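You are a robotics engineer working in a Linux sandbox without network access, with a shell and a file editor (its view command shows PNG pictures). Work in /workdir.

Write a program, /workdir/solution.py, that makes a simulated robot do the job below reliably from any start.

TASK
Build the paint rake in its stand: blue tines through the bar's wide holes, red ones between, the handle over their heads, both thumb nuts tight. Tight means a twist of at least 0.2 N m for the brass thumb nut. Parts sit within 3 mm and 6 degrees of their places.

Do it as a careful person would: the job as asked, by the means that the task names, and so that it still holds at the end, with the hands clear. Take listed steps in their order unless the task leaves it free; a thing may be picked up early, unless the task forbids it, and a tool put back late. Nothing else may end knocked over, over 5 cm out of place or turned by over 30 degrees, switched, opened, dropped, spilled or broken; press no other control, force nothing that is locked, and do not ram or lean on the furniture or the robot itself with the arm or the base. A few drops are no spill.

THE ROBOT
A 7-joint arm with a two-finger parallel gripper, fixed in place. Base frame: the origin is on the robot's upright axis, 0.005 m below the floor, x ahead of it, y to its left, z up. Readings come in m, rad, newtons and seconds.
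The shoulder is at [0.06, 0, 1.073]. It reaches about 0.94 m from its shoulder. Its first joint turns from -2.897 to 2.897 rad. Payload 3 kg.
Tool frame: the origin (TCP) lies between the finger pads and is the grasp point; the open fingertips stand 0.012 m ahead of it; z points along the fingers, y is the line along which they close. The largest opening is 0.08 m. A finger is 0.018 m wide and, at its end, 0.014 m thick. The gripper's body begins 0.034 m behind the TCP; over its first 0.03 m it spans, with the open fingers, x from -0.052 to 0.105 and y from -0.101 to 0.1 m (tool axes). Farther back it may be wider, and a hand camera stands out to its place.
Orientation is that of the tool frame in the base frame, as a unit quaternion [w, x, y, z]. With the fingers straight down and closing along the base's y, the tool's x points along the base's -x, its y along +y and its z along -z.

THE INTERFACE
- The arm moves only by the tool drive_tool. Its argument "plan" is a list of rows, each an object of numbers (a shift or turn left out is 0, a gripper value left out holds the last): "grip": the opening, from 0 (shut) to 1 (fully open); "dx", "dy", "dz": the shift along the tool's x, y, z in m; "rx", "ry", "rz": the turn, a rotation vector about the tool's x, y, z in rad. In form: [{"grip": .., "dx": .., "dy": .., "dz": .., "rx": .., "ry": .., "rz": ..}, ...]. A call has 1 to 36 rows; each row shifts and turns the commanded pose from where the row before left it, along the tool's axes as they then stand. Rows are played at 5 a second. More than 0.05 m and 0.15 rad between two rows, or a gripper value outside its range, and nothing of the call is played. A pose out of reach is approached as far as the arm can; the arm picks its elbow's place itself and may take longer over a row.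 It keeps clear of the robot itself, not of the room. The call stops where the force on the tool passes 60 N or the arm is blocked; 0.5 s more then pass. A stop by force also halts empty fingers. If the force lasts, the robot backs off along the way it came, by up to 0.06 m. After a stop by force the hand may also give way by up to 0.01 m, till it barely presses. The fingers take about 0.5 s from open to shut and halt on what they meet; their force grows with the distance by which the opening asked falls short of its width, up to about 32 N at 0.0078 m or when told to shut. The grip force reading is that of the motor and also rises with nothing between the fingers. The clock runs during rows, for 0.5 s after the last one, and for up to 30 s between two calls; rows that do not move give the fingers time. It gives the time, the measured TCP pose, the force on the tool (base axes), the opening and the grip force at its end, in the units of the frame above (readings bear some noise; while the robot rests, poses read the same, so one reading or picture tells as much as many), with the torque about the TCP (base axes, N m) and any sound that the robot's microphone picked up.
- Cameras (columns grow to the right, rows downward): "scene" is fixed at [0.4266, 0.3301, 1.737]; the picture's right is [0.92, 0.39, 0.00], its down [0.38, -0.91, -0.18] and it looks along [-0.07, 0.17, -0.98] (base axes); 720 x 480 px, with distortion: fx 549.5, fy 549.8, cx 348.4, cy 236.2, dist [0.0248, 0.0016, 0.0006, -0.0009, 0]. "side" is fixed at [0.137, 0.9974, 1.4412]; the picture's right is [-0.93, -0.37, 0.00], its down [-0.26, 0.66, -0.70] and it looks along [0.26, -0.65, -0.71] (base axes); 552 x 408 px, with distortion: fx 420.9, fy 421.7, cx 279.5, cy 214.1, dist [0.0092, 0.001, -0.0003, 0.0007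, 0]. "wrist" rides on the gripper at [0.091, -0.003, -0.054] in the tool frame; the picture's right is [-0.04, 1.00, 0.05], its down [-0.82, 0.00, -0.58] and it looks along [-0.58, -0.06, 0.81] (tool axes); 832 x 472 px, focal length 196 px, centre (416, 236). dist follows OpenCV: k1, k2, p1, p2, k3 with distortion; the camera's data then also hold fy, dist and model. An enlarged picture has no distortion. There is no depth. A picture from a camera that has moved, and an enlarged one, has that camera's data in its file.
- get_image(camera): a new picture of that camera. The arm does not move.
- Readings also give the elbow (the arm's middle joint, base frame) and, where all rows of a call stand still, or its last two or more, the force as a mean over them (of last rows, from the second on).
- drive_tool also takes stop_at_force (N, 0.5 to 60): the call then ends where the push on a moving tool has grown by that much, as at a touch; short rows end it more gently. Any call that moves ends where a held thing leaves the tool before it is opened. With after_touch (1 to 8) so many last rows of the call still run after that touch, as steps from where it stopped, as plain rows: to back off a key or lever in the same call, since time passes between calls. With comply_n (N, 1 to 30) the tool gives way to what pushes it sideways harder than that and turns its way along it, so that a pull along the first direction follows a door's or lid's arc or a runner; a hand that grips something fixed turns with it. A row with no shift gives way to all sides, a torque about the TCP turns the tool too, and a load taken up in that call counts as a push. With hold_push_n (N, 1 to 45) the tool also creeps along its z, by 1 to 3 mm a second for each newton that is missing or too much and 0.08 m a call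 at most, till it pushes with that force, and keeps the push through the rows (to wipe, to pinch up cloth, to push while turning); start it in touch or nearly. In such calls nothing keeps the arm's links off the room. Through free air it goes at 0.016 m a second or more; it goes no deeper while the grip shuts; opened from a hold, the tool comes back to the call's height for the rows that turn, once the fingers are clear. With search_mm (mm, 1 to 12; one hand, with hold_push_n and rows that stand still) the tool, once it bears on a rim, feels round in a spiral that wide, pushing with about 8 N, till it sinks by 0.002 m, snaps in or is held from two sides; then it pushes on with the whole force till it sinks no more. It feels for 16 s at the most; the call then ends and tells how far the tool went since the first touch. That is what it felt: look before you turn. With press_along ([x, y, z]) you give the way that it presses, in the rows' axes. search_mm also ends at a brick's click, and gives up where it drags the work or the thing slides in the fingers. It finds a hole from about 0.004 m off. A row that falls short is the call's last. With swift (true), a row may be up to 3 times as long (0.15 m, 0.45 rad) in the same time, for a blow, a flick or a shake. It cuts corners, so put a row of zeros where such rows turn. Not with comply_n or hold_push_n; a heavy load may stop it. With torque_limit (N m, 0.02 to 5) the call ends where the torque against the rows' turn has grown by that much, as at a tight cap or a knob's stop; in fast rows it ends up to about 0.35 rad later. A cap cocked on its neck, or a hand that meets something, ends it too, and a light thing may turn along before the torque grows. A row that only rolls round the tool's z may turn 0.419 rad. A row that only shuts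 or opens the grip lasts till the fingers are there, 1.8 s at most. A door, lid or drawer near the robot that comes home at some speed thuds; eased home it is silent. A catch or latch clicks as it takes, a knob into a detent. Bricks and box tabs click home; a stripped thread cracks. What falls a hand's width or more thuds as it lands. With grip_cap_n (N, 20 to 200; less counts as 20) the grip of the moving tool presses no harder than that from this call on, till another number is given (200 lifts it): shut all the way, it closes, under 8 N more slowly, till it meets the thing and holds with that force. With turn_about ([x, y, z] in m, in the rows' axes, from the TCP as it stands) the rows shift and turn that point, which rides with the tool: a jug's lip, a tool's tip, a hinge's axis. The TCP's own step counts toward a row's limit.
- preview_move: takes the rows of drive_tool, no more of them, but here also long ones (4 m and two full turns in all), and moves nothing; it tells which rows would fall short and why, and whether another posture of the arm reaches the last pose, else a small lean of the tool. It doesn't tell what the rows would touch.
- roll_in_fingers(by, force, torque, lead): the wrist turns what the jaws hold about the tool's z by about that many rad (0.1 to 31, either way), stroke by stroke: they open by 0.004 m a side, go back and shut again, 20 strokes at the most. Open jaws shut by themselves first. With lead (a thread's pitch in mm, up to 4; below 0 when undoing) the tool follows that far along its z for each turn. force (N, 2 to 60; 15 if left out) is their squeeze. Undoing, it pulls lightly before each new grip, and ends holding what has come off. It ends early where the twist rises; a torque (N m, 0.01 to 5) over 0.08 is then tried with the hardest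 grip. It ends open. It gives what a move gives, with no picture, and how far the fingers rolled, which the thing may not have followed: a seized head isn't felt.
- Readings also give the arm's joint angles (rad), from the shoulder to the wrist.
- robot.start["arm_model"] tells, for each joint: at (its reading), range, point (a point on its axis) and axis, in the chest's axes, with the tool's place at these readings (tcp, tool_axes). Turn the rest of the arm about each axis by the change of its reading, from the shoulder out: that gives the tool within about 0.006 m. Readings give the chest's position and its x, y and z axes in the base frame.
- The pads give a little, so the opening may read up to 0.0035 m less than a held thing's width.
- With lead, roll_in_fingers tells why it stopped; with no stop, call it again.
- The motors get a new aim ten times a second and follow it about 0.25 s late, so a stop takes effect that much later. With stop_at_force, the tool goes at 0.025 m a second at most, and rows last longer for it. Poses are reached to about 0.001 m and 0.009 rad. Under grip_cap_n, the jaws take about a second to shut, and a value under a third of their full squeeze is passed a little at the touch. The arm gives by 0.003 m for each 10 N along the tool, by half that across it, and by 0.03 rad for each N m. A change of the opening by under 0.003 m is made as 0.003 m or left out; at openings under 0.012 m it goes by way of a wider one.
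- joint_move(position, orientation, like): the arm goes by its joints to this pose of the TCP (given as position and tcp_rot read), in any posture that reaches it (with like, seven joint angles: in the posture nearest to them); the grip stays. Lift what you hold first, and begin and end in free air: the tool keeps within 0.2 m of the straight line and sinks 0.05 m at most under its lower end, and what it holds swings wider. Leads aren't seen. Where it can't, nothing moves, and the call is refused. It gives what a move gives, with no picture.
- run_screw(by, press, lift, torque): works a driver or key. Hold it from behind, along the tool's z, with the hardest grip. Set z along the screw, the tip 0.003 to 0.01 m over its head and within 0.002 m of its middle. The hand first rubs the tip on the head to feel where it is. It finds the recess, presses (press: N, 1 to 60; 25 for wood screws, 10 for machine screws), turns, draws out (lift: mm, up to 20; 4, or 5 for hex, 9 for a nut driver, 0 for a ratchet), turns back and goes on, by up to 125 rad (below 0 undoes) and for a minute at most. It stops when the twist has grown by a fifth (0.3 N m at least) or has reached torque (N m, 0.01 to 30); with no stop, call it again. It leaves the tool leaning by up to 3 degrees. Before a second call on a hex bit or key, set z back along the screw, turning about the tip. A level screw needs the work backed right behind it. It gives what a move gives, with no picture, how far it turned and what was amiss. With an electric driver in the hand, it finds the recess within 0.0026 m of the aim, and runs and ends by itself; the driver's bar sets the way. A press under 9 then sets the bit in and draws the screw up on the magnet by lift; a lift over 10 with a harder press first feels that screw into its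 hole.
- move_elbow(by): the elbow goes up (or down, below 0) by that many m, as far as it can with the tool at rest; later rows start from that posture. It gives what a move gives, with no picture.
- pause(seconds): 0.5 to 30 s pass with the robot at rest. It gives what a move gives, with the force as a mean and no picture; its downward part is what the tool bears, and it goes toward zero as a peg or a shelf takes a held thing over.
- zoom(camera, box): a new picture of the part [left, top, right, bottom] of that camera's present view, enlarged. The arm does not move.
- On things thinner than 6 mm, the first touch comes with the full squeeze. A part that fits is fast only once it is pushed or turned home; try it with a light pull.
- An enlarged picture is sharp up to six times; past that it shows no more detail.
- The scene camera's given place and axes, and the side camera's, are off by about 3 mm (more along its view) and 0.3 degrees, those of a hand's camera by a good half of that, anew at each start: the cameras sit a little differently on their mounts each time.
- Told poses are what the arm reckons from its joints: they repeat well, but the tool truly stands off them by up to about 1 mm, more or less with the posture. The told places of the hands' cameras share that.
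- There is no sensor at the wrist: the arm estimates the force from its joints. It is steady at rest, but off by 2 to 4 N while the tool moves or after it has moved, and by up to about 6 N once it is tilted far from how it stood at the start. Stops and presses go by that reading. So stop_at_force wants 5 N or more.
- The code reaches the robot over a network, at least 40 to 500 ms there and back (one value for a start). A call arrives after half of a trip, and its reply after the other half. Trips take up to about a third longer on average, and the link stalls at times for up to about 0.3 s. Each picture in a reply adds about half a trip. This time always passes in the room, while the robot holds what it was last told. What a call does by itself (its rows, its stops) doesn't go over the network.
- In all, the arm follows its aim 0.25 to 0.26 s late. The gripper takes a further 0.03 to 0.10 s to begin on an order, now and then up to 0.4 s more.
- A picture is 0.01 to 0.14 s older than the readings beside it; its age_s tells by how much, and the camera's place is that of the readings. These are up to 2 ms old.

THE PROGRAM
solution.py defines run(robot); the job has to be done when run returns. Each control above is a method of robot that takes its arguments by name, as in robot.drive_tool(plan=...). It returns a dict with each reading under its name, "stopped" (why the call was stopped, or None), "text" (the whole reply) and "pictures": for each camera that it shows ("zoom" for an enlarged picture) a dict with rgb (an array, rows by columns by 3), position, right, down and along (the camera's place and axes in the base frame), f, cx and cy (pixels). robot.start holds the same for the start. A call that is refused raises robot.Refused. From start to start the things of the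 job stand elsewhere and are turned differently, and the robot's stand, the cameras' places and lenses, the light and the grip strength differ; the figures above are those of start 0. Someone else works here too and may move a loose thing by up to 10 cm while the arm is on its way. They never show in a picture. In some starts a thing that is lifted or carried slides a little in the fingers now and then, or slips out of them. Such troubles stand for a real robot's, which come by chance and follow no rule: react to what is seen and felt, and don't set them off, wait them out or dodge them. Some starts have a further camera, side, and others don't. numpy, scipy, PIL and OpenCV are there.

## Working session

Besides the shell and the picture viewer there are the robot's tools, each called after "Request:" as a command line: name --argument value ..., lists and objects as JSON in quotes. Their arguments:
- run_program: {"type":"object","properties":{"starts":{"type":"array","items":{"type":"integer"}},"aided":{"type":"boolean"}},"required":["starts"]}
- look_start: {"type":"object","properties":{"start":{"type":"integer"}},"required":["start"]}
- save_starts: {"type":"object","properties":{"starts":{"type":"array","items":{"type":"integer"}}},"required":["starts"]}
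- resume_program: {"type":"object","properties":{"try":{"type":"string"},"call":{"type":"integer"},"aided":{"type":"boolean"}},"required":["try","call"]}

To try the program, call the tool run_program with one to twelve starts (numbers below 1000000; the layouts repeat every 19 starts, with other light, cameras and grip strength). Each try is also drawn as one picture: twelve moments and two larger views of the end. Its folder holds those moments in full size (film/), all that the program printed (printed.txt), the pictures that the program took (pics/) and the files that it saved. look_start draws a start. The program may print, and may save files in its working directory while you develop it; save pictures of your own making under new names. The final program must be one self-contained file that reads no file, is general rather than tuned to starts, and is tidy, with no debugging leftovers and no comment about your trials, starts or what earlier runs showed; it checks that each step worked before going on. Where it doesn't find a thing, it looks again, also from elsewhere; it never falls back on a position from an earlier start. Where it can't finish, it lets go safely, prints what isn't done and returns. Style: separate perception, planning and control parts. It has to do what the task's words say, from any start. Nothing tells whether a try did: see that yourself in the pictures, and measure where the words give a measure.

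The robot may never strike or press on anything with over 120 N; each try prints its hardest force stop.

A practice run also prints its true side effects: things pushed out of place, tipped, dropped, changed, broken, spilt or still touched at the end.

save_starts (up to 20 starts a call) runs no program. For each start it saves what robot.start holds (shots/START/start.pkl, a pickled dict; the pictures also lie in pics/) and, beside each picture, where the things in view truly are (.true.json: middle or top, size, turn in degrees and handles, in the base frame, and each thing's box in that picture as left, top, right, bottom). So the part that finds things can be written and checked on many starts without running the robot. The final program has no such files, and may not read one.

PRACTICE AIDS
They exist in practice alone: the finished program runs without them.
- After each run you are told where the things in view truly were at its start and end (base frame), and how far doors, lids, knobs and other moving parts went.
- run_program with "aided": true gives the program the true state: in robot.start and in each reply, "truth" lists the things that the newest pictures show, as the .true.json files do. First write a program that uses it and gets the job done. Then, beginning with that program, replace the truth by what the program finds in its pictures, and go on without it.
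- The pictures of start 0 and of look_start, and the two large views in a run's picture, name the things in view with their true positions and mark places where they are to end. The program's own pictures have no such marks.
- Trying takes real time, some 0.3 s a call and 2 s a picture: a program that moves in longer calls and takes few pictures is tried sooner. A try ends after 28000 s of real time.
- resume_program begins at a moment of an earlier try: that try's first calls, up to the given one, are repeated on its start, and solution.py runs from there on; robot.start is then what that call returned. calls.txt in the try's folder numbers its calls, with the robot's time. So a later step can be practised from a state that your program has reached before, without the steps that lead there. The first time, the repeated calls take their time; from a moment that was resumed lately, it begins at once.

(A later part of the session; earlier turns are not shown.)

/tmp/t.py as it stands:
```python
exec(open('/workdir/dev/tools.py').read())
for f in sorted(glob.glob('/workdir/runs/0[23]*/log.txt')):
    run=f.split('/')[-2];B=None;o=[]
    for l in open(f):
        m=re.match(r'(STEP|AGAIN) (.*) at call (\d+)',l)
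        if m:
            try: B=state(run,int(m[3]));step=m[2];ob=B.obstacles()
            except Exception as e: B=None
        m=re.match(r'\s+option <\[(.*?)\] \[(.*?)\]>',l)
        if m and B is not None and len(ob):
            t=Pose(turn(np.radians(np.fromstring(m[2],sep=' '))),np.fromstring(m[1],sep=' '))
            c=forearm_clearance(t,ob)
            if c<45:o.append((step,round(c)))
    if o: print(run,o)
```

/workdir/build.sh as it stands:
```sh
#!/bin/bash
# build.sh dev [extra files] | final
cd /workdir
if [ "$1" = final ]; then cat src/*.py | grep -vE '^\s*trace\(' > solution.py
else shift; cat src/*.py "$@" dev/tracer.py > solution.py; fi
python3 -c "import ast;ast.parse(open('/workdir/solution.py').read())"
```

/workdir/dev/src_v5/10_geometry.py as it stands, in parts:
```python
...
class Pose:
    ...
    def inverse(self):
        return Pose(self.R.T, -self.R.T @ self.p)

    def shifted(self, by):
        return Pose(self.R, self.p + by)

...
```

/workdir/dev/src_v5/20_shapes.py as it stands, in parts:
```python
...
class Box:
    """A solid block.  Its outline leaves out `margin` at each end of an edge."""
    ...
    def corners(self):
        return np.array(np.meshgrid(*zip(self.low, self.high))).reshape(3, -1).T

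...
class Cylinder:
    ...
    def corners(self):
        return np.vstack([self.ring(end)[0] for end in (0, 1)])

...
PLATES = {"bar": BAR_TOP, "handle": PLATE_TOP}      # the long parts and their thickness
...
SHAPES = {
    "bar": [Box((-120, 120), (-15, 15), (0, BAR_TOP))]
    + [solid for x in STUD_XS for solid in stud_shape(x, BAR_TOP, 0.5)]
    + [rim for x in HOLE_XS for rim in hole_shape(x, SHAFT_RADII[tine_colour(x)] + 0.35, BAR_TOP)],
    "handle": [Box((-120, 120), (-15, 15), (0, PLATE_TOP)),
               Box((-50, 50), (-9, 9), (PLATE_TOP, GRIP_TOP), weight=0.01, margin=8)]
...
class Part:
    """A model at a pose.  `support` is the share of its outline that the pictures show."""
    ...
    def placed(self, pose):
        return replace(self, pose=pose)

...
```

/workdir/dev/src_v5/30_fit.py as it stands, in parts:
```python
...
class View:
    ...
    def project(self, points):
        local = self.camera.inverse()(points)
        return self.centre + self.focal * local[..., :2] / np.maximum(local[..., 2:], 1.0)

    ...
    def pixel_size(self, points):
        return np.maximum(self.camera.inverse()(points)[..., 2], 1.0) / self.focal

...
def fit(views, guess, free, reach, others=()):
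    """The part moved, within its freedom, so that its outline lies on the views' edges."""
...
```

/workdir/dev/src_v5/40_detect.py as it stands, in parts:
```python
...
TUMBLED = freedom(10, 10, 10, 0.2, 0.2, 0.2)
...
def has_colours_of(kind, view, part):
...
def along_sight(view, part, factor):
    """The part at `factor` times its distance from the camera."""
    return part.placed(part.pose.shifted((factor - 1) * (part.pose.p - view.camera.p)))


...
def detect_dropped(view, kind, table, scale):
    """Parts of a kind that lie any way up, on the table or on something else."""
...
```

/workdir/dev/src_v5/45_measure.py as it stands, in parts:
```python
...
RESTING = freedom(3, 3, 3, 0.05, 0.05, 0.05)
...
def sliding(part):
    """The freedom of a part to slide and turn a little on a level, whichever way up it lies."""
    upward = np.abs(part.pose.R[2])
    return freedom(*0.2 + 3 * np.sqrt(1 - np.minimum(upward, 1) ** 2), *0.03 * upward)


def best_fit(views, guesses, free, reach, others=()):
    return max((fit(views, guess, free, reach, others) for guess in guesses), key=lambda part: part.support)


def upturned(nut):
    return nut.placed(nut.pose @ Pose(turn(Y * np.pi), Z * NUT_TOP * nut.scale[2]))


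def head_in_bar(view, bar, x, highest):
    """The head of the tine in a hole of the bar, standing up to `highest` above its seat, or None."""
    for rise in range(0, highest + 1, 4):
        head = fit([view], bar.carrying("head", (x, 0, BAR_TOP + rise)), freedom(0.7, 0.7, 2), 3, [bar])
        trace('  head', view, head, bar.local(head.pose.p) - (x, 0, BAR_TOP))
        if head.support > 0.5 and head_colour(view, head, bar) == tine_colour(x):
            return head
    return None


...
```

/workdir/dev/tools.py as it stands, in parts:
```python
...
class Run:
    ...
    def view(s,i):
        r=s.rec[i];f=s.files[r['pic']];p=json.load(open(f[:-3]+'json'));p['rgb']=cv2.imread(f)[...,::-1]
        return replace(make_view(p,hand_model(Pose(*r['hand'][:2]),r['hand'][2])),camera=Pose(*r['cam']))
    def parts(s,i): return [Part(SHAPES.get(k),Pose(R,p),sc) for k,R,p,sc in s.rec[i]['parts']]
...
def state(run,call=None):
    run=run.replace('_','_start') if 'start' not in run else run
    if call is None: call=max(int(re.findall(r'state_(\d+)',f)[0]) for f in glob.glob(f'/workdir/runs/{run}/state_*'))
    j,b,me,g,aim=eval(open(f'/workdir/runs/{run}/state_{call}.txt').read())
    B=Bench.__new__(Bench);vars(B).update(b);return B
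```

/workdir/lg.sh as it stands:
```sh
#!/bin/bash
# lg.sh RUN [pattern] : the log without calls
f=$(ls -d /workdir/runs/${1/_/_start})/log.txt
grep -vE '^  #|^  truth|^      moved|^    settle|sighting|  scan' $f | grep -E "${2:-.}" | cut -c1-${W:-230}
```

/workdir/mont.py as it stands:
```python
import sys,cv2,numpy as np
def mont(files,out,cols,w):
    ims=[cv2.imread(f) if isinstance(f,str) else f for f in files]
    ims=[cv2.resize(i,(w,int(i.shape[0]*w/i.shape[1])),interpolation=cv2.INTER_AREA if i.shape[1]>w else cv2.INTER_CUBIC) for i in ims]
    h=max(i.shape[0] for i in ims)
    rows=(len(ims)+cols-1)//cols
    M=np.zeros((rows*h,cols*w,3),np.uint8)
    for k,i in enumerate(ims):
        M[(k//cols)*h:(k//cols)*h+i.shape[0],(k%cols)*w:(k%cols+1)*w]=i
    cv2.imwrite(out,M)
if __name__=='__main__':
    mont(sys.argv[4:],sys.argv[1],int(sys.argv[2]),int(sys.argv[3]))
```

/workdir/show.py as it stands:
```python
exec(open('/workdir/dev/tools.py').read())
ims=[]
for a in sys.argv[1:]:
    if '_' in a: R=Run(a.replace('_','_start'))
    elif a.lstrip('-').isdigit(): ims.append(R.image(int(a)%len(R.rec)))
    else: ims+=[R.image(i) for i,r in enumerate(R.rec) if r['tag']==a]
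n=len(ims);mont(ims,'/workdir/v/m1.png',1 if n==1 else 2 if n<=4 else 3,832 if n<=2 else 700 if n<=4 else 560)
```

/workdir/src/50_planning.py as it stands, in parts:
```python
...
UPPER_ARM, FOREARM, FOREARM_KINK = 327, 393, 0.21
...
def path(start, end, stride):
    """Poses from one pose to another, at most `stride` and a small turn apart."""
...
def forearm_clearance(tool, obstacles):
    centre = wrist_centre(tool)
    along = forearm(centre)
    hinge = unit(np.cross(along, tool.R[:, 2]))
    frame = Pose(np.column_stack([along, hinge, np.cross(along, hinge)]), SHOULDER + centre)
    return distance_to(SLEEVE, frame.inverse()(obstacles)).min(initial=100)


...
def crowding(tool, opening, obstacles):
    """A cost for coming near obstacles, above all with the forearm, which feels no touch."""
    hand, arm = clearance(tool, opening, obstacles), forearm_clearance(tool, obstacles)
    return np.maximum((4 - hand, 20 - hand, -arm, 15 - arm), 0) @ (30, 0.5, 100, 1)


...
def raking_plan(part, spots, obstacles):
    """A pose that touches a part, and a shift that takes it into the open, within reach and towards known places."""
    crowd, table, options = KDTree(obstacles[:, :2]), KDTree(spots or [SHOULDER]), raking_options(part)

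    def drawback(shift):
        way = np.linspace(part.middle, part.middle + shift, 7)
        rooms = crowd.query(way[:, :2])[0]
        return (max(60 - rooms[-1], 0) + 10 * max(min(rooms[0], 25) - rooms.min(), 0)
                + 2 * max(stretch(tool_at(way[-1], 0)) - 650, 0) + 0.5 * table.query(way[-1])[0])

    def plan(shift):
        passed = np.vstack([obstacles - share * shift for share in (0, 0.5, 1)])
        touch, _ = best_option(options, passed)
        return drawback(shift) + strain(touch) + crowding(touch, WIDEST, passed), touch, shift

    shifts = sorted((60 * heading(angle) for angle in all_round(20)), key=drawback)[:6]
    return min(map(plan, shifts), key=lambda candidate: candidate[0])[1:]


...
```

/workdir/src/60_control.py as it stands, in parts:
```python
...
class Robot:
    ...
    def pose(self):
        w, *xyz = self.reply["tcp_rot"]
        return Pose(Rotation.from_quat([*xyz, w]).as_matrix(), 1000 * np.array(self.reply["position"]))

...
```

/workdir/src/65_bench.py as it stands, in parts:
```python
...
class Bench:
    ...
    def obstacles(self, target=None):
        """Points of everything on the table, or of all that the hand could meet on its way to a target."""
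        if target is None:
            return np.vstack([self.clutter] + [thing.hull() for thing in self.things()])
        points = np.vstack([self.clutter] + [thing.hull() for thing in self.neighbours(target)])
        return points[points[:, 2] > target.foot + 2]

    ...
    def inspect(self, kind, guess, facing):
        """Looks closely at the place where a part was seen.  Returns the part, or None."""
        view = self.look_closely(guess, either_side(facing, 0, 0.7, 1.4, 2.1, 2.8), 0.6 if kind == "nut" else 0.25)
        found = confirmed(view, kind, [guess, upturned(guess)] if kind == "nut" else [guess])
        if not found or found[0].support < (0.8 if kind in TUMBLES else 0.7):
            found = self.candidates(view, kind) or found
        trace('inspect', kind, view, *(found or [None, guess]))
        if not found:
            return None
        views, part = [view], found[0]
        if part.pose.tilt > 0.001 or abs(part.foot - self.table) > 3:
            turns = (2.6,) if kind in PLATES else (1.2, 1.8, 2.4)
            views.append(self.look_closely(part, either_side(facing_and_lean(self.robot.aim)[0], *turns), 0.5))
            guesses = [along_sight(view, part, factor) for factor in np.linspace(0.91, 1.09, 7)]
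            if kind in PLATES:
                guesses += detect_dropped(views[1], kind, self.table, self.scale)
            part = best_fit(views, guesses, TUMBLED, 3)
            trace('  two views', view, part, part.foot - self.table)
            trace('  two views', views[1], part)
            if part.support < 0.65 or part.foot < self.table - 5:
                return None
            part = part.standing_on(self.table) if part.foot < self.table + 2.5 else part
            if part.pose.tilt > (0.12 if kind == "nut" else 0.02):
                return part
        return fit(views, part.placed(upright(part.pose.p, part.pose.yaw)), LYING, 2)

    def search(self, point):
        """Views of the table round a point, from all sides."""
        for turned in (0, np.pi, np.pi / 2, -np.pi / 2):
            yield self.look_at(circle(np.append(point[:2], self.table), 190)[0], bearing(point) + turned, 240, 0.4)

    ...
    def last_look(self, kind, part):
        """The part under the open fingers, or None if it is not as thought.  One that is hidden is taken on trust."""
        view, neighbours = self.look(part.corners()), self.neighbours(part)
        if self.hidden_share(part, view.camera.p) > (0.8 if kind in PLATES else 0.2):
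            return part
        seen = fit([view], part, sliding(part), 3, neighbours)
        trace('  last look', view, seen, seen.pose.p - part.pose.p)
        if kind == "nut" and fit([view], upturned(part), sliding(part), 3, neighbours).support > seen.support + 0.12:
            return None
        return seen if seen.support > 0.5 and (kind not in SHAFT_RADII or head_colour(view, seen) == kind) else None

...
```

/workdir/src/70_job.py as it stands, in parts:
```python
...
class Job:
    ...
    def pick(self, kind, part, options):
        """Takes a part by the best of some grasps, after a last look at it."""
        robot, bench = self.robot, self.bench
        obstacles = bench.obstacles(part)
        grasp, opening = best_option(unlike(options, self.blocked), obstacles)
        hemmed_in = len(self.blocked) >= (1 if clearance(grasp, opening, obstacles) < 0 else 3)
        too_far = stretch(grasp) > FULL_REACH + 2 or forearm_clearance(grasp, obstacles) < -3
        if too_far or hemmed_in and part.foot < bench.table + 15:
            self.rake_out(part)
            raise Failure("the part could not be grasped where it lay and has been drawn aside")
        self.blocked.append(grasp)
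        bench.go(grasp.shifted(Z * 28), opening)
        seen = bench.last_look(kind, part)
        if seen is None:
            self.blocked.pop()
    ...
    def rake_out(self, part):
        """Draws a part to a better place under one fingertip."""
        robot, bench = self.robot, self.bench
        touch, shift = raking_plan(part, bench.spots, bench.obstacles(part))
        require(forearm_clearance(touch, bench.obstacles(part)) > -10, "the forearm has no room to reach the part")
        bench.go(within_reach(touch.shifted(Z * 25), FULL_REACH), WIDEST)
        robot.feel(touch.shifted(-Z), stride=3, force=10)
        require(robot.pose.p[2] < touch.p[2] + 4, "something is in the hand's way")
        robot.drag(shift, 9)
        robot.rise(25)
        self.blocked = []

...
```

```bash
cd /workdir && python3 - <<'E'
import sys,re; sys.path.insert(0,'dev'); from ed import *
s=open('src/50_planning.py').read()
s=re.sub(r'SLEEVE = .*\n',"SLEEVE, SLEEVE_ROUNDING = Box((-FOREARM, 12), (-25, 100), (-12, 12)), 38    # the forearm, from the wrist's centre\n",s)
s=s.replace("frame.inverse()(obstacles)).min(initial=100)","frame.inverse()(obstacles)).min(initial=100) - SLEEVE_ROUNDING")
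s=s.replace("(4 - hand, 20 - hand, -arm, 15 - arm), 0) @ (30, 0.5, 100, 1)","(4 - hand, 20 - hand, 5 - arm, 25 - arm), 0) @ (30, 0.5, 100, 0.7)")
open('src/50_planning.py','w').write(s)
sub('70','forearm_clearance(grasp, obstacles) < -3','forearm_clearance(grasp, obstacles) < 2')
sub('70','bench.obstacles(part)) > -10,','bench.obstacles(part)) > -5,')
E
sed -i 's/c<45/c<25/' /tmp/t.py; python3 /tmp/t.py
```

```text
020_start13 [('tine 5 (red)', 8), ('tine 5 (red)', 16), ('tine 5 (red)', 16)]
020_start14 [('the first nut', 9), ('the second nut', 17)]
025_start33 [('the first nut', 8), ('the first nut', 18)]
030_start46 [('the first nut', 22)]
030_start50 [('the second nut', 21)]
030_start52 [('the first nut', 18), ('the second nut', 6)]
031_start103 [('the second nut', 22), ('the second nut', 21)]
031_start107 [('the second nut', 21)]
031_start109 [('the first nut', 8), ('the first nut', 17), ('the second nut', -38), ('the second nut', -40)]
```

```bash
cd /workdir && sed -i 's/for angle in all_round(20)), key=drawback)\[:6\]/for angle in all_round(20)), key=drawback)[:4]/' src/50_planning.py && cat resume.py | head -40; python3 resume.py 031_109 'the second nut' 3 && python3 dev/undef.py
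```

```text
# resume.py RUN 'step name prefix' : builds a solution.py that goes on from that step of an earlier try
import sys,re,glob,os
d=glob.glob(f"/workdir/runs/{sys.argv[1].replace('_','_start')}")[0]
a=sys.argv[2]
m=re.search(r'^(STEP|AGAIN) (.*?) at call (%s) '%a if a.isdigit() else r'^(STEP) (%s.*?) at call (\d+)'%re.escape(a),open(d+'/log.txt').read(),re.M)
again,name,call=m.group(1)=='AGAIN',m.group(2),int(m.group(3))
n=int(sys.argv[3]) if len(sys.argv)>3 else 99
open('/workdir/dev/resume_extra.py','w').write(f'''

_CALL0 = {call}
def run(robot):
    job = Job(Robot(robot))
    j, b, job.robot.mount_error, job.robot.grip, job.robot.aim = {open(d+f'/state_{call}.txt').read()}
    vars(job).update(j); vars(job.bench).update(b)
    if 'before' in globals(): before(job)
    steps = job.steps()
    steps = steps[[n for n, _ in steps].index({name!r}):][:{n}]
    first = steps[0][1]
    def step():
        job.again = job.again or {again}
        first()
    left = job.work([({name!r}, step)] + steps[1:])
    job.withdraw()
    print('left', [n for n, _ in left])
''')
os.system('/workdir/build.sh dev /workdir/dev/resume_extra.py '+' '.join(sys.argv[4:]));print(os.path.basename(d),call)
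031_start109 266
undefined before in run
```

Request:
resume_program --try "031_start109" --call 266 --aided true

```text
start 109: the program ran to its end; ended at 810 s after 207 calls; force stops 0; side effects: none; picture: runs/032_start109/film.png
truly, at the start (base frame, m): grey rake stand middle [0.701, 0.316, 0.951], turned -68.0 degrees; rake bar middle [0.581, 0.252, 0.942], turned -55.0 degrees; broad blue tine middle [0.55, 0.512, 0.953], turned -175.0 degrees; fine red tine middle [0.517, 0.538, 0.953], turned 109.0 degrees; fine red tine middle [0.582, 0.485, 0.953], turned 106.0 degrees; fine red tine middle [0.578, 0.547, 0.953], turned -74.0 degrees; fine red tine middle [0.611, 0.521, 0.953], turned 66.0 degrees; broad blue tine middle [0.546, 0.573, 0.953], turned 105.0 degrees; rake handle middle [0.82, 0.001, 0.937], turned -38.0 degrees; brass thumb nut middle [0.847, 0.187, 0.921], turned -44.0 degrees; brass thumb nut middle [0.891, 0.118, 0.921], turned -75.0 degrees
truly, at the end (base frame, m): grey rake stand middle [0.7, 0.316, 0.951], turned -68.0 degrees; rake bar middle [0.701, 0.317, 1.007], turned -68.0 degrees; broad blue tine middle [0.673, 0.384, 0.976], turned -169.0 degrees; fine red tine middle [0.683, 0.357, 0.976], turned 146.0 degrees; fine red tine middle [0.694, 0.33, 0.976], turned 137.0 degrees; fine red tine middle [0.707, 0.304, 0.976], turned -75.0 degrees; fine red tine middle [0.717, 0.277, 0.976], turned 85.0 degrees; broad blue tine middle [0.728, 0.25, 0.976], turned 104.0 degrees; rake handle middle [0.701, 0.317, 1.033], turned 112.0 degrees; brass thumb nut middle [0.74, 0.221, 1.027], turned 35.0 degrees; brass thumb nut middle [0.661, 0.413, 1.027], turned 68.0 degrees; white-tipped stir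 stick middle [0.921, 0.353, 0.99], turned 166.0 degrees; rubber dabber middle [0.805, 0.485, 0.96], turned -49.0 degrees; white paint cup middle [0.94, 0.348, 0.967], turned -34.0 degrees; teaspoon middle [0.709, 0.583, 0.926], turned -45.0 degrees; tine block middle [0.562, 0.529, 0.943], turned -38.0 degrees
The nuts held twists of 0.60 and 0.50 N m.
left []
```

```bash
cd /workdir && W=190 ./lg.sh 032_109 | grep -vE 'stroke|wind|track' | head -50; grep -c leant runs/032*/log.txt; python3 resume.py 031_103 357 1
```

```text
STEP the second nut at call 268 real 366 cpu 1
  candidates nut [pic 1 rec 0] <nut [956.07 108.07 913.26] yaw 0.00 tilt 0.0 sup 0.97> <nut [768.02 575.89 963.59] yaw -25.10 tilt 86.3 sup 0.48>
inspect nut [pic 2 rec 1] <nut [956.34 107.44 913.26] yaw 0.00 tilt 0.0 sup 0.90>
      option <[958.15  97.62 929.48] [-167.73  -17.63  -51.89]> 59.53 stretch 714.74 room 100.00 cost 86.43
  last look [pic 3 rec 2] <nut [957.12 107.16 913.46] yaw 0.00 tilt 0.0 sup 0.96> [ 1.04 -0.24 -0.04]
      option <[580.64 287.61 929.7 ] [158.52 -42.48  48.91]> 37.60 stretch 457.80 room 26.07 cost 22.13
inspect nut [pic 4 rec 3] <nut [580.83 288.29 913.3 ] yaw 150.06 tilt 0.2 sup 0.96>
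  two views [pic 4 rec 4] <nut [580.55 288.21 913.61] yaw 151.68 tilt 0.2 sup 0.97> 0.32
  two views [pic 5 rec 5] <nut [580.55 288.21 913.61] yaw 151.68 tilt 0.2 sup 0.97>
      option <[580.61 288.23 926.62] [  34.99 -176.57   -0.  ]> 40.57 stretch 510.68 room 53.06 cost 0.00
  last look [pic 6 rec 6] <nut [580.   288.1  913.52] yaw 151.68 tilt 0.0 sup 0.97> [-0.61 -0.13 -0.1 ]
  in hand [pic 7 rec 7] <nut [ 660.44  412.3  1057.49] yaw -12.14 tilt 0.5 sup 0.95> [ 0.    0.   13.78] [-0.1  -0.02 14.22] [ 0.19  0.58 -0.  ]
  in hand [pic 8 rec 8] <nut [ 660.28  412.3  1058.3 ] yaw 56.68 tilt 0.9 sup 0.95> [-0.1  -0.02 14.22] [-0.22 -0.05 14.2 ] [ 0.31  0.08 -0.  ]
  stud [pic 7 rec 9] <stud [660.64 413.51 978.23] yaw 112.42 tilt 0.0 sup 0.96> [0.66 1.39 0.  ]
  stud [pic 8 rec 10] <stud [660.64 413.51 978.23] yaw 112.42 tilt 0.0 sup 0.96>
  nut down [-0.03 -0.49 -8.66]
  nut on stud [pic 9 rec 11] <nut [ 660.77  412.91 1026.16] yaw 0.00 tilt 0.0 sup 0.92> gap 7.47 [-0.84 -0.67 14.55]
  nut on stud [pic 10 rec 12] <nut [ 660.56  413.63 1022.88] yaw 0.00 tilt 0.0 sup 0.92> gap 4.18 [ 0.85  0.51 15.43]
  nut on stud [pic 11 rec 13] <nut [ 660.53  413.65 1019.79] yaw 0.00 tilt 0.0 sup 0.93> gap 1.10 [ 0.69  0.23 15.11]
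  nut on stud [pic 12 rec 14] <nut [ 660.58  413.53 1018.86] yaw 0.00 tilt 0.0 sup 0.93> gap 0.17 [ 0.1  -0.12 15.67]
STEP tightening the nuts at call 356 real 549 cpu 8
  nut on stud [pic 14 rec 17] <nut [ 738.26  221.09 1020.5 ] yaw 112.09 tilt 0.0 sup 0.95> gap 1.57 [ 0.7  -0.33 40.44]
  nut on stud [pic 15 rec 18] <nut [ 738.67  221.38 1018.81] yaw 112.09 tilt 0.0 sup 0.96> gap -0.12 [-0.51 -0.26 15.33]
  nut on stud [pic 17 rec 21] <nut [ 738.42  221.2  1019.49] yaw 111.99 tilt 0.0 sup 0.98> gap 0.68 [ 0.79 -0.22 41.79]
  nut on stud [pic 18 rec 22] <nut [ 739.67  221.9  1018.19] yaw 111.99 tilt 0.0 sup 0.94> gap -0.62 [ 0.11  0.94 16.  ]
  nut on stud [pic 19 rec 23] <nut [ 738.12  221.08 1018.42] yaw 111.99 tilt 0.0 sup 0.91> gap -0.38 [ 1.78 -0.9  14.6 ]
tightened -100 [0.   0.04 0.45] <nut [ 738.12  221.08 1018.42] yaw 111.99 tilt 0.0 sup 0.91>
  nut on stud [pic 21 rec 26] <nut [ 660.67  412.96 1019.99] yaw 112.04 tilt 0.0 sup 0.95> gap 1.22 [ 0.97 -0.64 40.93]
  nut on stud [pic 22 rec 27] <nut [ 660.43  412.54 1019.86] yaw 112.04 tilt 0.0 sup 0.96> gap 1.09 [ 0.43 -0.02 16.04]
tightened 100 [0.   0.39] <nut [ 660.43  412.54 1019.86] yaw 112.04 tilt 0.0 sup 0.96>
  nut on stud [pic 24 rec 30] <nut [ 738.27  220.75 1018.65] yaw 112.03 tilt 0.0 sup 0.97> gap -0.25 [ 0.55 -0.56 42.89]
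  nut on stud [pic 25 rec 31] <nut [ 738.79  220.61 1018.79] yaw 112.03 tilt 0.0 sup 0.96> gap -0.11 [ 0.26 -0.78 14.62]
tightened -100 [0.  0.6] <nut [ 738.79  220.61 1018.79] yaw 112.03 tilt 0.0 sup 0.96>
  nut on stud [pic 27 rec 34] <nut [ 660.26  412.53 1019.8 ] yaw 112.12 tilt 0.0 sup 0.95> gap 0.97 [ 1.1  -0.82 41.79]
  nut on stud [pic 28 rec 35] <nut [ 661.19  412.53 1019.76] yaw 112.12 tilt 0.0 sup 0.96> gap 0.92 [ 0.79 -1.01 16.05]
tightened 100 [0.  0.5] <nut [ 661.19  412.53 1019.76] yaw 112.12 tilt 0.0 sup 0.96>
STEP the last check at call 469 real 733 cpu 10
handle seated [pic 29 rec 38] <handle [ 701.42  316.68 1007.49] yaw 112.51 tilt 0.8 sup 0.94> [-1.41 -1.13 -1.85]
off centre [-0.04 -1.02 -0.  ]
END real 371.05 pics 30
0
031_start103 357
```

Request:
resume_program --try "031_start103" --call 357 --aided true

```text
start 103: the program ran to its end; ended at 1122 s after 193 calls; force stops 0; side effects: none; picture: runs/033_start103/film.png
truly, at the start (base frame, m): grey rake stand middle [0.427, 0.474, 0.916], turned -41.0 degrees; rake bar middle [0.322, 0.437, 0.906], turned -38.0 degrees; broad blue tine middle [0.217, 0.642, 0.918], turned -174.0 degrees; fine red tine middle [0.186, 0.673, 0.918], turned -135.0 degrees; fine red tine middle [0.247, 0.611, 0.918], turned -47.0 degrees; fine red tine middle [0.251, 0.676, 0.918], turned 35.0 degrees; fine red tine middle [0.282, 0.645, 0.918], turned -119.0 degrees; broad blue tine middle [0.22, 0.707, 0.918], turned 135.0 degrees; rake handle middle [0.581, 0.17, 0.901], turned -41.0 degrees; brass thumb nut middle [0.603, 0.422, 0.886], turned -22.0 degrees; brass thumb nut middle [0.62, 0.286, 0.886], turned -39.0 degrees; tine block middle [0.234, 0.659, 0.907], turned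 -45.0 degrees; rubber dabber middle [0.441, 0.684, 0.928], turned -37.0 degrees; teaspoon middle [0.333, 0.755, 0.89], turned -33.0 degrees; fork middle [0.373, 0.774, 0.893], turned -37.0 degrees; tool tray middle [0.403, 0.781, 0.886], turned -37.0 degrees
truly, at the end (base frame, m): grey rake stand middle [0.426, 0.475, 0.916], turned -41.0 degrees; rake bar middle [0.425, 0.475, 0.972], turned -41.0 degrees; broad blue tine middle [0.367, 0.526, 0.941], turned 148.0 degrees; fine red tine middle [0.437, 0.466, 0.941], turned 173.0 degrees; fine red tine middle [0.39, 0.505, 0.941], turned -96.0 degrees; fine red tine middle [0.46, 0.446, 0.941], turned 36.0 degrees; fine red tine middle [0.414, 0.486, 0.941], turned -130.0 degrees; broad blue tine middle [0.483, 0.425, 0.941], turned 134.0 degrees; rake handle middle [0.425, 0.476, 0.998], turned -41.0 degrees; brass thumb nut middle [0.343, 0.547, 0.992], turned 63.0 degrees; brass thumb nut middle [0.508, 0.404, 0.994], turned -42.0 degrees; tine block middle [0.234, 0.659, 0.907], turned -45.0 degrees; rubber dabber middle [0.441, 0.684, 0.928], turned -37.0 degrees; teaspoon middle [0.333, 0.755, 0.89], turned -33.0 degrees; fork middle [0.373, 0.774, 0.893], turned -37.0 degrees; white-tipped stir stick middle [0.619, 0.6, 0.946], turned 143.0 degrees
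the second nut: a move was cut short (stopped in row 5: the held thing left the tool; the commanded pose is now the measured one)
the second nut: the nut is not on its stud
left []
```

```bash
cd /workdir && W=190 ./lg.sh 033_103 | grep -vE 'stroke|wind|track' | head -60; grep -c leant runs/033*/log.txt
```

```text
STEP the second nut at call 359 real 457 cpu 1
  nut on stud [pic 2 rec 2] <nut [345.53 549.44 989.11] yaw 139.10 tilt 0.0 sup 0.33> gap 5.17 [-1.35 -1.63 37.36]
  candidates nut [pic 3 rec 3] <nut [571.78 445.29 896.07] yaw 45.02 tilt 90.6 sup 0.73>
inspect nut [pic 3 rec 4] <nut [571.78 445.29 896.07] yaw 45.02 tilt 90.6 sup 0.73>
  two views [pic 3 rec 5] <nut [571.71 447.21 892.73] yaw 127.71 tilt 90.3 sup 0.87> 0.46
  two views [pic 4 rec 6] <nut [571.71 447.21 892.73] yaw 127.71 tilt 90.3 sup 0.87>
      option <[564.27 440.87 893.75] [157.62  60.51 -31.95]> 41.47 stretch 670.92 room 7.71 cost 63.97
  last look [pic 5 rec 7] <nut [572.39 447.67 892.89] yaw 127.61 tilt 90.5 sup 0.89> [0.67 0.46 0.63]
      option <[632.32 152.53 892.94] [-140.19   80.94   35.8 ]> 39.60 stretch 539.49 room 38.04 cost 36.05
  candidates nut [pic 6 rec 8] <nut [641.45 148.04 894.54] yaw -63.65 tilt 94.2 sup 0.54>
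inspect nut [pic 6 rec 9] <nut [641.45 148.04 894.54] yaw -63.65 tilt 94.2 sup 0.54>
  two views [pic 6 rec 10] <nut [637.36 146.66 899.55] yaw -16.30 tilt 93.8 sup 0.59> 6.37
  two views [pic 7 rec 11] <nut [637.36 146.66 899.55] yaw -16.30 tilt 93.8 sup 0.59>
  candidates nut [pic 8 rec 12] <nut [635.29 145.91 895.39] yaw -61.93 tilt 91.5 sup 0.72>
  candidates nut [pic 9 rec 13] <nut [641.95 147.62 893.54] yaw -63.73 tilt 94.7 sup 0.56>
inspect nut [pic 9 rec 14] <nut [641.95 147.62 893.54] yaw -63.73 tilt 94.7 sup 0.56>
  two views [pic 9 rec 15] <nut [642.08 147.83 893.29] yaw -64.58 tilt 94.5 sup 0.53> -0.07
  two views [pic 10 rec 16] <nut [642.08 147.83 893.29] yaw -64.58 tilt 94.5 sup 0.53>
  candidates nut [pic 11 rec 17] <nut [498.67 -25.08 893.93] yaw -52.04 tilt 89.4 sup 0.75> <nut [498.42  -5.46 890.12] yaw 120.57 tilt 86.5 sup 0.73> <nut [246.12 604.03 891.47] yaw 53.13 t
  candidates nut [pic 12 rec 18]
inspect nut [pic 12 rec 19] None <nut [498.67 -25.08 893.93] yaw -52.04 tilt 89.4 sup 0.75>
  candidates nut [pic 13 rec 20]
inspect nut [pic 13 rec 21] None <nut [498.42  -5.46 890.12] yaw 120.57 tilt 86.5 sup 0.73>
  candidates nut [pic 14 rec 22]
inspect nut [pic 14 rec 23] None <nut [246.12 604.03 891.47] yaw 53.13 tilt 90.8 sup 0.56>
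  candidates nut [pic 15 rec 24] <nut [638.93 141.57 905.39] yaw 35.81 tilt 89.0 sup 0.54>
  candidates nut [pic 16 rec 25] <nut [638.96 147.55 891.35] yaw -61.99 tilt 90.9 sup 0.65>
inspect nut [pic 16 rec 26] <nut [638.96 147.55 891.35] yaw -61.99 tilt 90.9 sup 0.65>
  two views [pic 16 rec 27] <nut [637.61 146.37 894.03] yaw -18.42 tilt 93.3 sup 0.81> 0.98
  two views [pic 17 rec 28] <nut [637.61 146.37 894.03] yaw -18.42 tilt 93.3 sup 0.81>
      option <[633.03 154.49 894.01] [125.84 -76.6   53.21]> 42.02 stretch 493.46 room 26.55 cost 0.00
  last look [pic 18 rec 29] <nut [638.16 146.87 892.92] yaw -18.12 tilt 93.3 sup 0.73> [ 0.55  0.49 -0.13]
      option <[535.21 261.87 892.3 ] [-140.19   80.94   35.8 ]> 39.60 stretch 466.02 room 60.10 cost 27.87
TROUBLE the second nut a move was cut short (stopped in row 5: the held thing left the tool; the commanded pose is now the measured one)
AGAIN the second nut at call 413 real 567 cpu 28
  nut on stud [pic 20 rec 32] <nut [345.74 546.28 991.32] yaw 139.19 tilt 0.0 sup 0.34> gap 7.40 [ 0.49 -2.43 34.45]
  candidates nut [pic 21 rec 33]
inspect nut [pic 21 rec 34] None <nut [636.41 148.05 878.19] yaw -60.81 tilt 0.0 sup 0.00>
  candidates nut [pic 22 rec 35] <nut [608.03 252.84 881.8 ] yaw 66.13 tilt 5.6 sup 0.53>
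  candidates nut [pic 23 rec 36] <nut [608.58 254.66 878.19] yaw 35.33 tilt 0.0 sup 0.76>
inspect nut [pic 23 rec 37] <nut [608.58 254.66 878.19] yaw 35.33 tilt 0.0 sup 0.76>
      option <[609.59 255.21 889.45] [  74.91 -163.67   -0.  ]> 42.02 stretch 518.49 room 42.80 cost 0.00
  last look [pic 24 rec 38] <nut [609.38 254.22 876.32] yaw 35.33 tilt 0.0 sup 0.63> [-0.22 -1.   -0.13]
  in hand [pic 25 rec 39] <nut [ 340.74  544.73 1013.5 ] yaw 14.78 tilt 5.6 sup 0.67> [ 0.   -0.   14.28] [ 3.03 -0.21 23.07] [-0.23 -5.54 -0.  ]
  in hand [pic 26 rec 40] <nut [ 343.11  542.43 1025.11] yaw 83.76 tilt 2.2 sup 0.64> [ 3.03 -0.21 23.07] [ 6.95 -0.19 20.92] [-0.05 -3.27  0.03]
  stud [pic 25 rec 41] <stud [343.4  546.3  943.66] yaw 139.19 tilt 0.0 sup 0.93> [-0.01  0.06  0.18]
  stud [pic 26 rec 42] <stud [343.4  546.3  943.66] yaw 139.19 tilt 0.0 sup 0.93>
  nut down [ 0.4   0.49 -8.54]
  nut on stud [pic 27 rec 43] <nut [344.06 547.52 997.8 ] yaw 0.00 tilt 0.0 sup 0.12> gap 13.88 [ 1.56 -6.14 15.11]
TROUBLE the second nut the nut is not on its stud
AGAIN the second nut at call 444 real 622 cpu 34
  nut on stud [pic 29 rec 46] <nut [342.6  547.6  989.74] yaw 139.24 tilt 0.0 sup 0.29> gap 5.83 [-1.06  0.39 36.39]
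  candidates nut [pic 30 rec 47]
  candidates nut [pic 31 rec 48] <nut [428.15 540.64 924.21] yaw -145.30 tilt 94.4 sup 0.68> <nut [451.96 667.15 947.34] yaw -147.44 tilt 95.2 sup 0.47>
  candidates nut [pic 32 rec 49] <nut [423.77 553.83 878.19] yaw 0.00 tilt 0.0 sup 0.96>
inspect nut [pic 32 rec 50] <nut [423.77 553.83 878.19] yaw 0.00 tilt 0.0 sup 0.96>
      option <[424.07 553.55 893.95] [156.59  69.72 -23.67]> 40.98 stretch 640.47 room 4.55 cost 62.22
  last look [pic 33 rec 51] <nut [424.99 554.39 878.69] yaw -0.00 tilt 0.0 sup 0.94> [ 0.93  0.84 -0.14]
      option <[535.21 261.87 892.77] [-174.28   22.94   26.43]> 39.60 stretch 504.08 room 31.27 cost 23.48
inspect nut [pic 34 rec 52] <nut [532.06 262.46 878.22] yaw 165.09 tilt 0.2 sup 0.93>
0
```

```bash
cd /workdir && python3 show.py 033_103 9 11 16 29 37 38
```

```text
(no output)
```

View /workdir/v/m1.png

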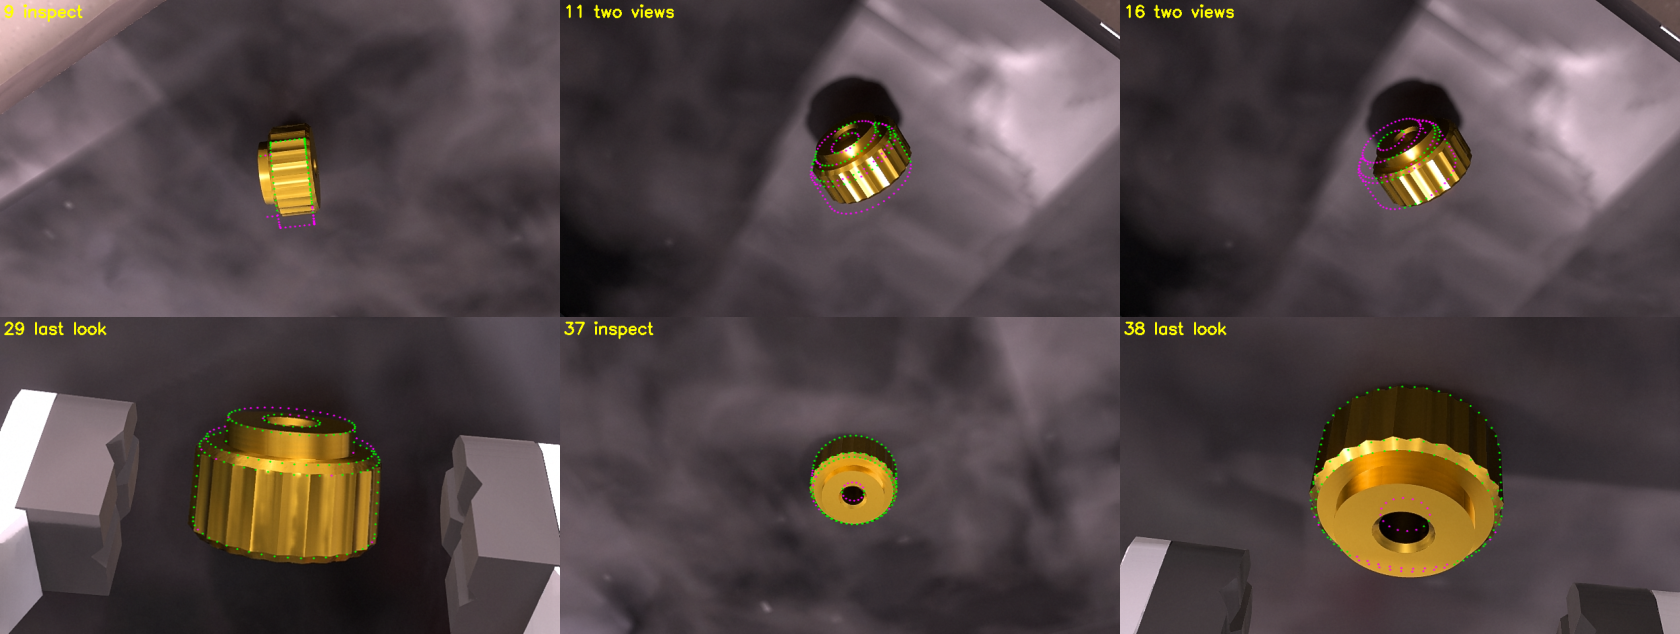

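```bash
cd /workdir && python3 - <<'E'
import sys,re; sys.path.insert(0,'dev'); from ed import *
sub('45','''def head_in_bar(''','''def tumbled_part(views, kind, rough, table):
    """A part that lies any way up and at any height, from two views, the first of which showed it roughly."""
    guesses = [along_sight(views[0], rough, factor) for factor in np.linspace(0.91, 1.09, 7)]
    part = best_fit(views, guesses + detect_dropped(views[1], kind, table, rough.scale), TUMBLED, 3)
    if kind != "nut":
        return part
    # The knurls give false edges, and the two faces are much alike.
    shifts = [0 * Z] + [4 * side * axis for axis, side in product((X, Y, Z), (1, -1))]
    return best_fit(views, [nut.placed(nut.pose.shifted(shift))
                            for nut, shift in product((part, upturned(part)), shifts)], TUMBLED, 2)


def head_in_bar(''')
sub('65','''        if part.pose.tilt > 0.001 or abs(part.foot - self.table) > 3:
''','''        if part.pose.tilt > 0.001 or abs(part.foot - self.table) > 3 or kind == "nut" and part.support < 0.88:
''')
sub('65','''            guesses = [along_sight(view, part, factor) for factor in np.linspace(0.91, 1.09, 7)]
            if kind in PLATES:
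                guesses += detect_dropped(views[1], kind, self.table, self.scale)
            part = best_fit(views, guesses, TUMBLED, 3)
''','''            part = tumbled_part(views, kind, part, self.table)
''')
sub('65','fit([view], upturned(part), sliding(part), 3, neighbours)','fit([view], upturned(part), RESTING, 3, neighbours)')
E
cat > /tmp/t.py <<'E'
exec(open('/workdir/dev/tools.py').read())
for f in sorted(glob.glob('/workdir/runs/0[123]*/rec.pkl')):
    run=f.split('/')[-2]
    try: R=Run(run);B=state(run)
    except Exception: continue
    idx=[i for i,r in enumerate(R.rec) if r['tag']=='two views' and r['parts'][0][0]=='nut'][::2]
    L=open(R.d+'/log.txt').read();o=[]
    for i in idx:
        old=re.search(r'rec %d\] <nut \[(.*?)\].*? tilt (\S+) sup (\S+)>'%i,L)
        if float(old[3])>0.93: continue
        try: vs=[R.view(i),R.view(i+1)]
        except Exception: continue
        t0=time.time();p=tumbled_part(vs,'nut',R.parts(i-1)[0],B.table)
        o.append(f'{i}: {old[3]}/{float(old[2]):.0f}->{p.support:.2f}/{np.degrees(p.pose.tilt):.0f} h{p.foot-B.table:.0f}')
    if o: print(run,' | '.join(o))
R=Run('033_start103');v=R.view(38);p=R.parts(38)[0];print(fit([v],upturned(p),RESTING,3).support)
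E
timeout 560 python3 /tmp/t.py
```

```text
025_start33 71: 0.91/1->0.95/1 h-0
030_start50 112: 0.44/90->0.49/91 h-26 | 116: 0.50/114->0.50/114 h35 | 123: 0.27/122->0.38/62 h-1 | 133: 0.43/63->0.75/83 h101 | 141: 0.55/87->0.57/86 h53 | 145: 0.64/120->0.64/119 h42 | 151: 0.38/119->0.61/98 h-0
031_start103 82: 0.50/101->0.71/180 h-1 | 93: 0.41/100->0.46/100 h44 | 97: 0.52/91->0.67/81 h77 | 102: 0.58/90->0.59/90 h12 | 106: 0.49/91->0.52/89 h44 | 116: 0.55/116->0.56/115 h29 | 121: 0.54/89->0.56/89 h15 | 131: 0.42/83->0.67/91 h87 | 141: 0.55/86->0.69/180 h-0 | 151: 0.73/180->0.74/180 h-0 | 159: 0.42/91->0.48/91 h12 | 169: 0.47/113->0.46/114 h43 | 178: 0.60/83->0.66/97 h105 | 183: 0.50/91->0.71/83 h63 | 189: 0.33/80->0.66/84 h15 | 194: 0.35/104->0.34/104 h-24 | 203: 0.53/94->0.62/90 h1 | 216: 0.42/80->0.81/84 h78 | 220: 0.34/87->0.63/89 h97 | 236: 0.52/96->0.73/98 h93 | 247: 0.49/89->0.53/89 h10 | 257: 0.10/90->0.29/91 h14 | 261: 0.52/113->0.52/113 h88 | 274: 0.55/96->0.57/95 h41 | 281: 0.42/80->0.65/77 h81 | 285: 0.56/118->0.72/94 h61 | 293: 0.74/108->0.73/73 h73 | 301: 0.53/93->0.55/93 h36 | 311: 0.21/112->0.97/90 h10 | 318: 0.53/94->0.56/86 h-17 | 329: 0.47/92->0.60/95 h31 | 333: 0.54/93->0.62/92 h17 | 340: 0.40/19->0.58/94 h61 | 345: 0.38/89->0.75/90 h2 | 351: 0.43/82->0.66/82 h76 | 360: 0.33/65->0.38/64 h-4 | 366: 0.51/84->0.75/81 h27 | 371: 0.50/93->0.85/91 h8 | 378: 0.57/98->0.63/96 h22 | 382: 0.43/98->0.56/115 h-9 | 386: 0.51/112->0.47/111 h30 | 396: 0.64/103->0.64/102 h-13 | 401: 0.43/116->0.90/91 h8 | 411: 0.63/93->0.68/93 h-23 | 418: 0.46/90->0.46/96 h113 | 427: 0.56/113->0.58/113 h85 | 437: 0.53/90->0.52/90 h11 | 442: 0.59/87->0.66/86 h72 | 449: 0.52/86->0.53/87 h20 | 453: 0.60/81->0.92/90 h0 | 457: 0.42/82->0.66/84 h76 | 468: 0.49/102->0.63/86 h0 | 482: 0.58/95->0.59/95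 h41 | 487: 0.56/112->0.54/112 h59 | 506: 0.48/93->0.79/96 h30 | 510: 0.44/90->0.74/97 h20 | 520: 0.41/90->0.53/100 h76 | 526: 0.40/92->0.56/90 h-22 | 538: 0.55/96->0.61/97 h69 | 543: 0.41/106->0.29/106 h-12
033_start103 5: 0.87/90->0.85/90 h0 | 10: 0.59/94->0.79/94 h0 | 15: 0.53/94->0.76/91 h3 | 27: 0.81/93->0.80/93 h1
0.9455567157396707
```

```bash
cd /workdir && cat > /tmp/t.py <<'E'
exec(open('/workdir/dev/tools.py').read())
out=[]
for run in ('025_start33','030_start50','031_start103','033_start103'):
    R=Run(run);B=state(run)
    idx=[i for i,r in enumerate(R.rec) if r['tag']=='two views' and r['parts'][0][0]=='nut'][::2]
    for i in idx:
        vs=[R.view(i),R.view(i+1)]
        p=tumbled_part(vs,'nut',R.parts(i-1)[0],B.table)
        if p.support>0.64 and p.foot>B.table-5: out.append((run,i,p.pose.R,p.pose.p,p.scale,p.support,p.foot-B.table))
pickle.dump(out,open('/tmp/nuts.pkl','wb'))
E
timeout 560 python3 /tmp/t.py; cat > /tmp/u.py <<'E'
exec(open('/workdir/dev/tools.py').read())
ims=[];Rs={}
for run,i,Rm,pp,sc,sup,h in pickle.load(open('/tmp/nuts.pkl','rb')):
    R=Rs.setdefault(run,None) or Run(run);Rs[run]=R
    p=Part(SHAPES['nut'],Pose(Rm,pp),sc,sup);row=[]
    if sup>0.93 and p.pose.tilt<0.1 and len(ims)>1: continue
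    for v in (R.view(i),R.view(i+1)):
        c=v.project(p.middle);r=30/v.pixel_size(p.middle)
        M=np.array([[65/r,0,65-65/r*c[0]],[0,65/r,65-65/r*c[1]]])
        im=cv2.warpAffine(np.clip(v.rgb,0,255).astype(np.uint8)[...,::-1],M,(130,130))
        hull=cv2.convexHull((v.project(p.corners())@M[:,:2].T+M[:,2]).astype(np.int32));cv2.polylines(im,[hull],True,(0,255,0) if has_colours_of('nut',v,p) else (0,0,255),1)
        row.append(im)
    im=np.hstack(row);cv2.putText(im,f'{i} {sup:.2f} h{h:.0f}',(2,12),0,.45,(0,255,255),1);ims.append(im)
while len(ims)%6: ims.append(ims[0]*0)
cv2.imwrite('/workdir/v/m1.png',np.vstack([np.hstack(ims[k:k+6]) for k in range(0,len(ims),6)]))
E
python3 /tmp/u.py
```

```text
(no output)
```

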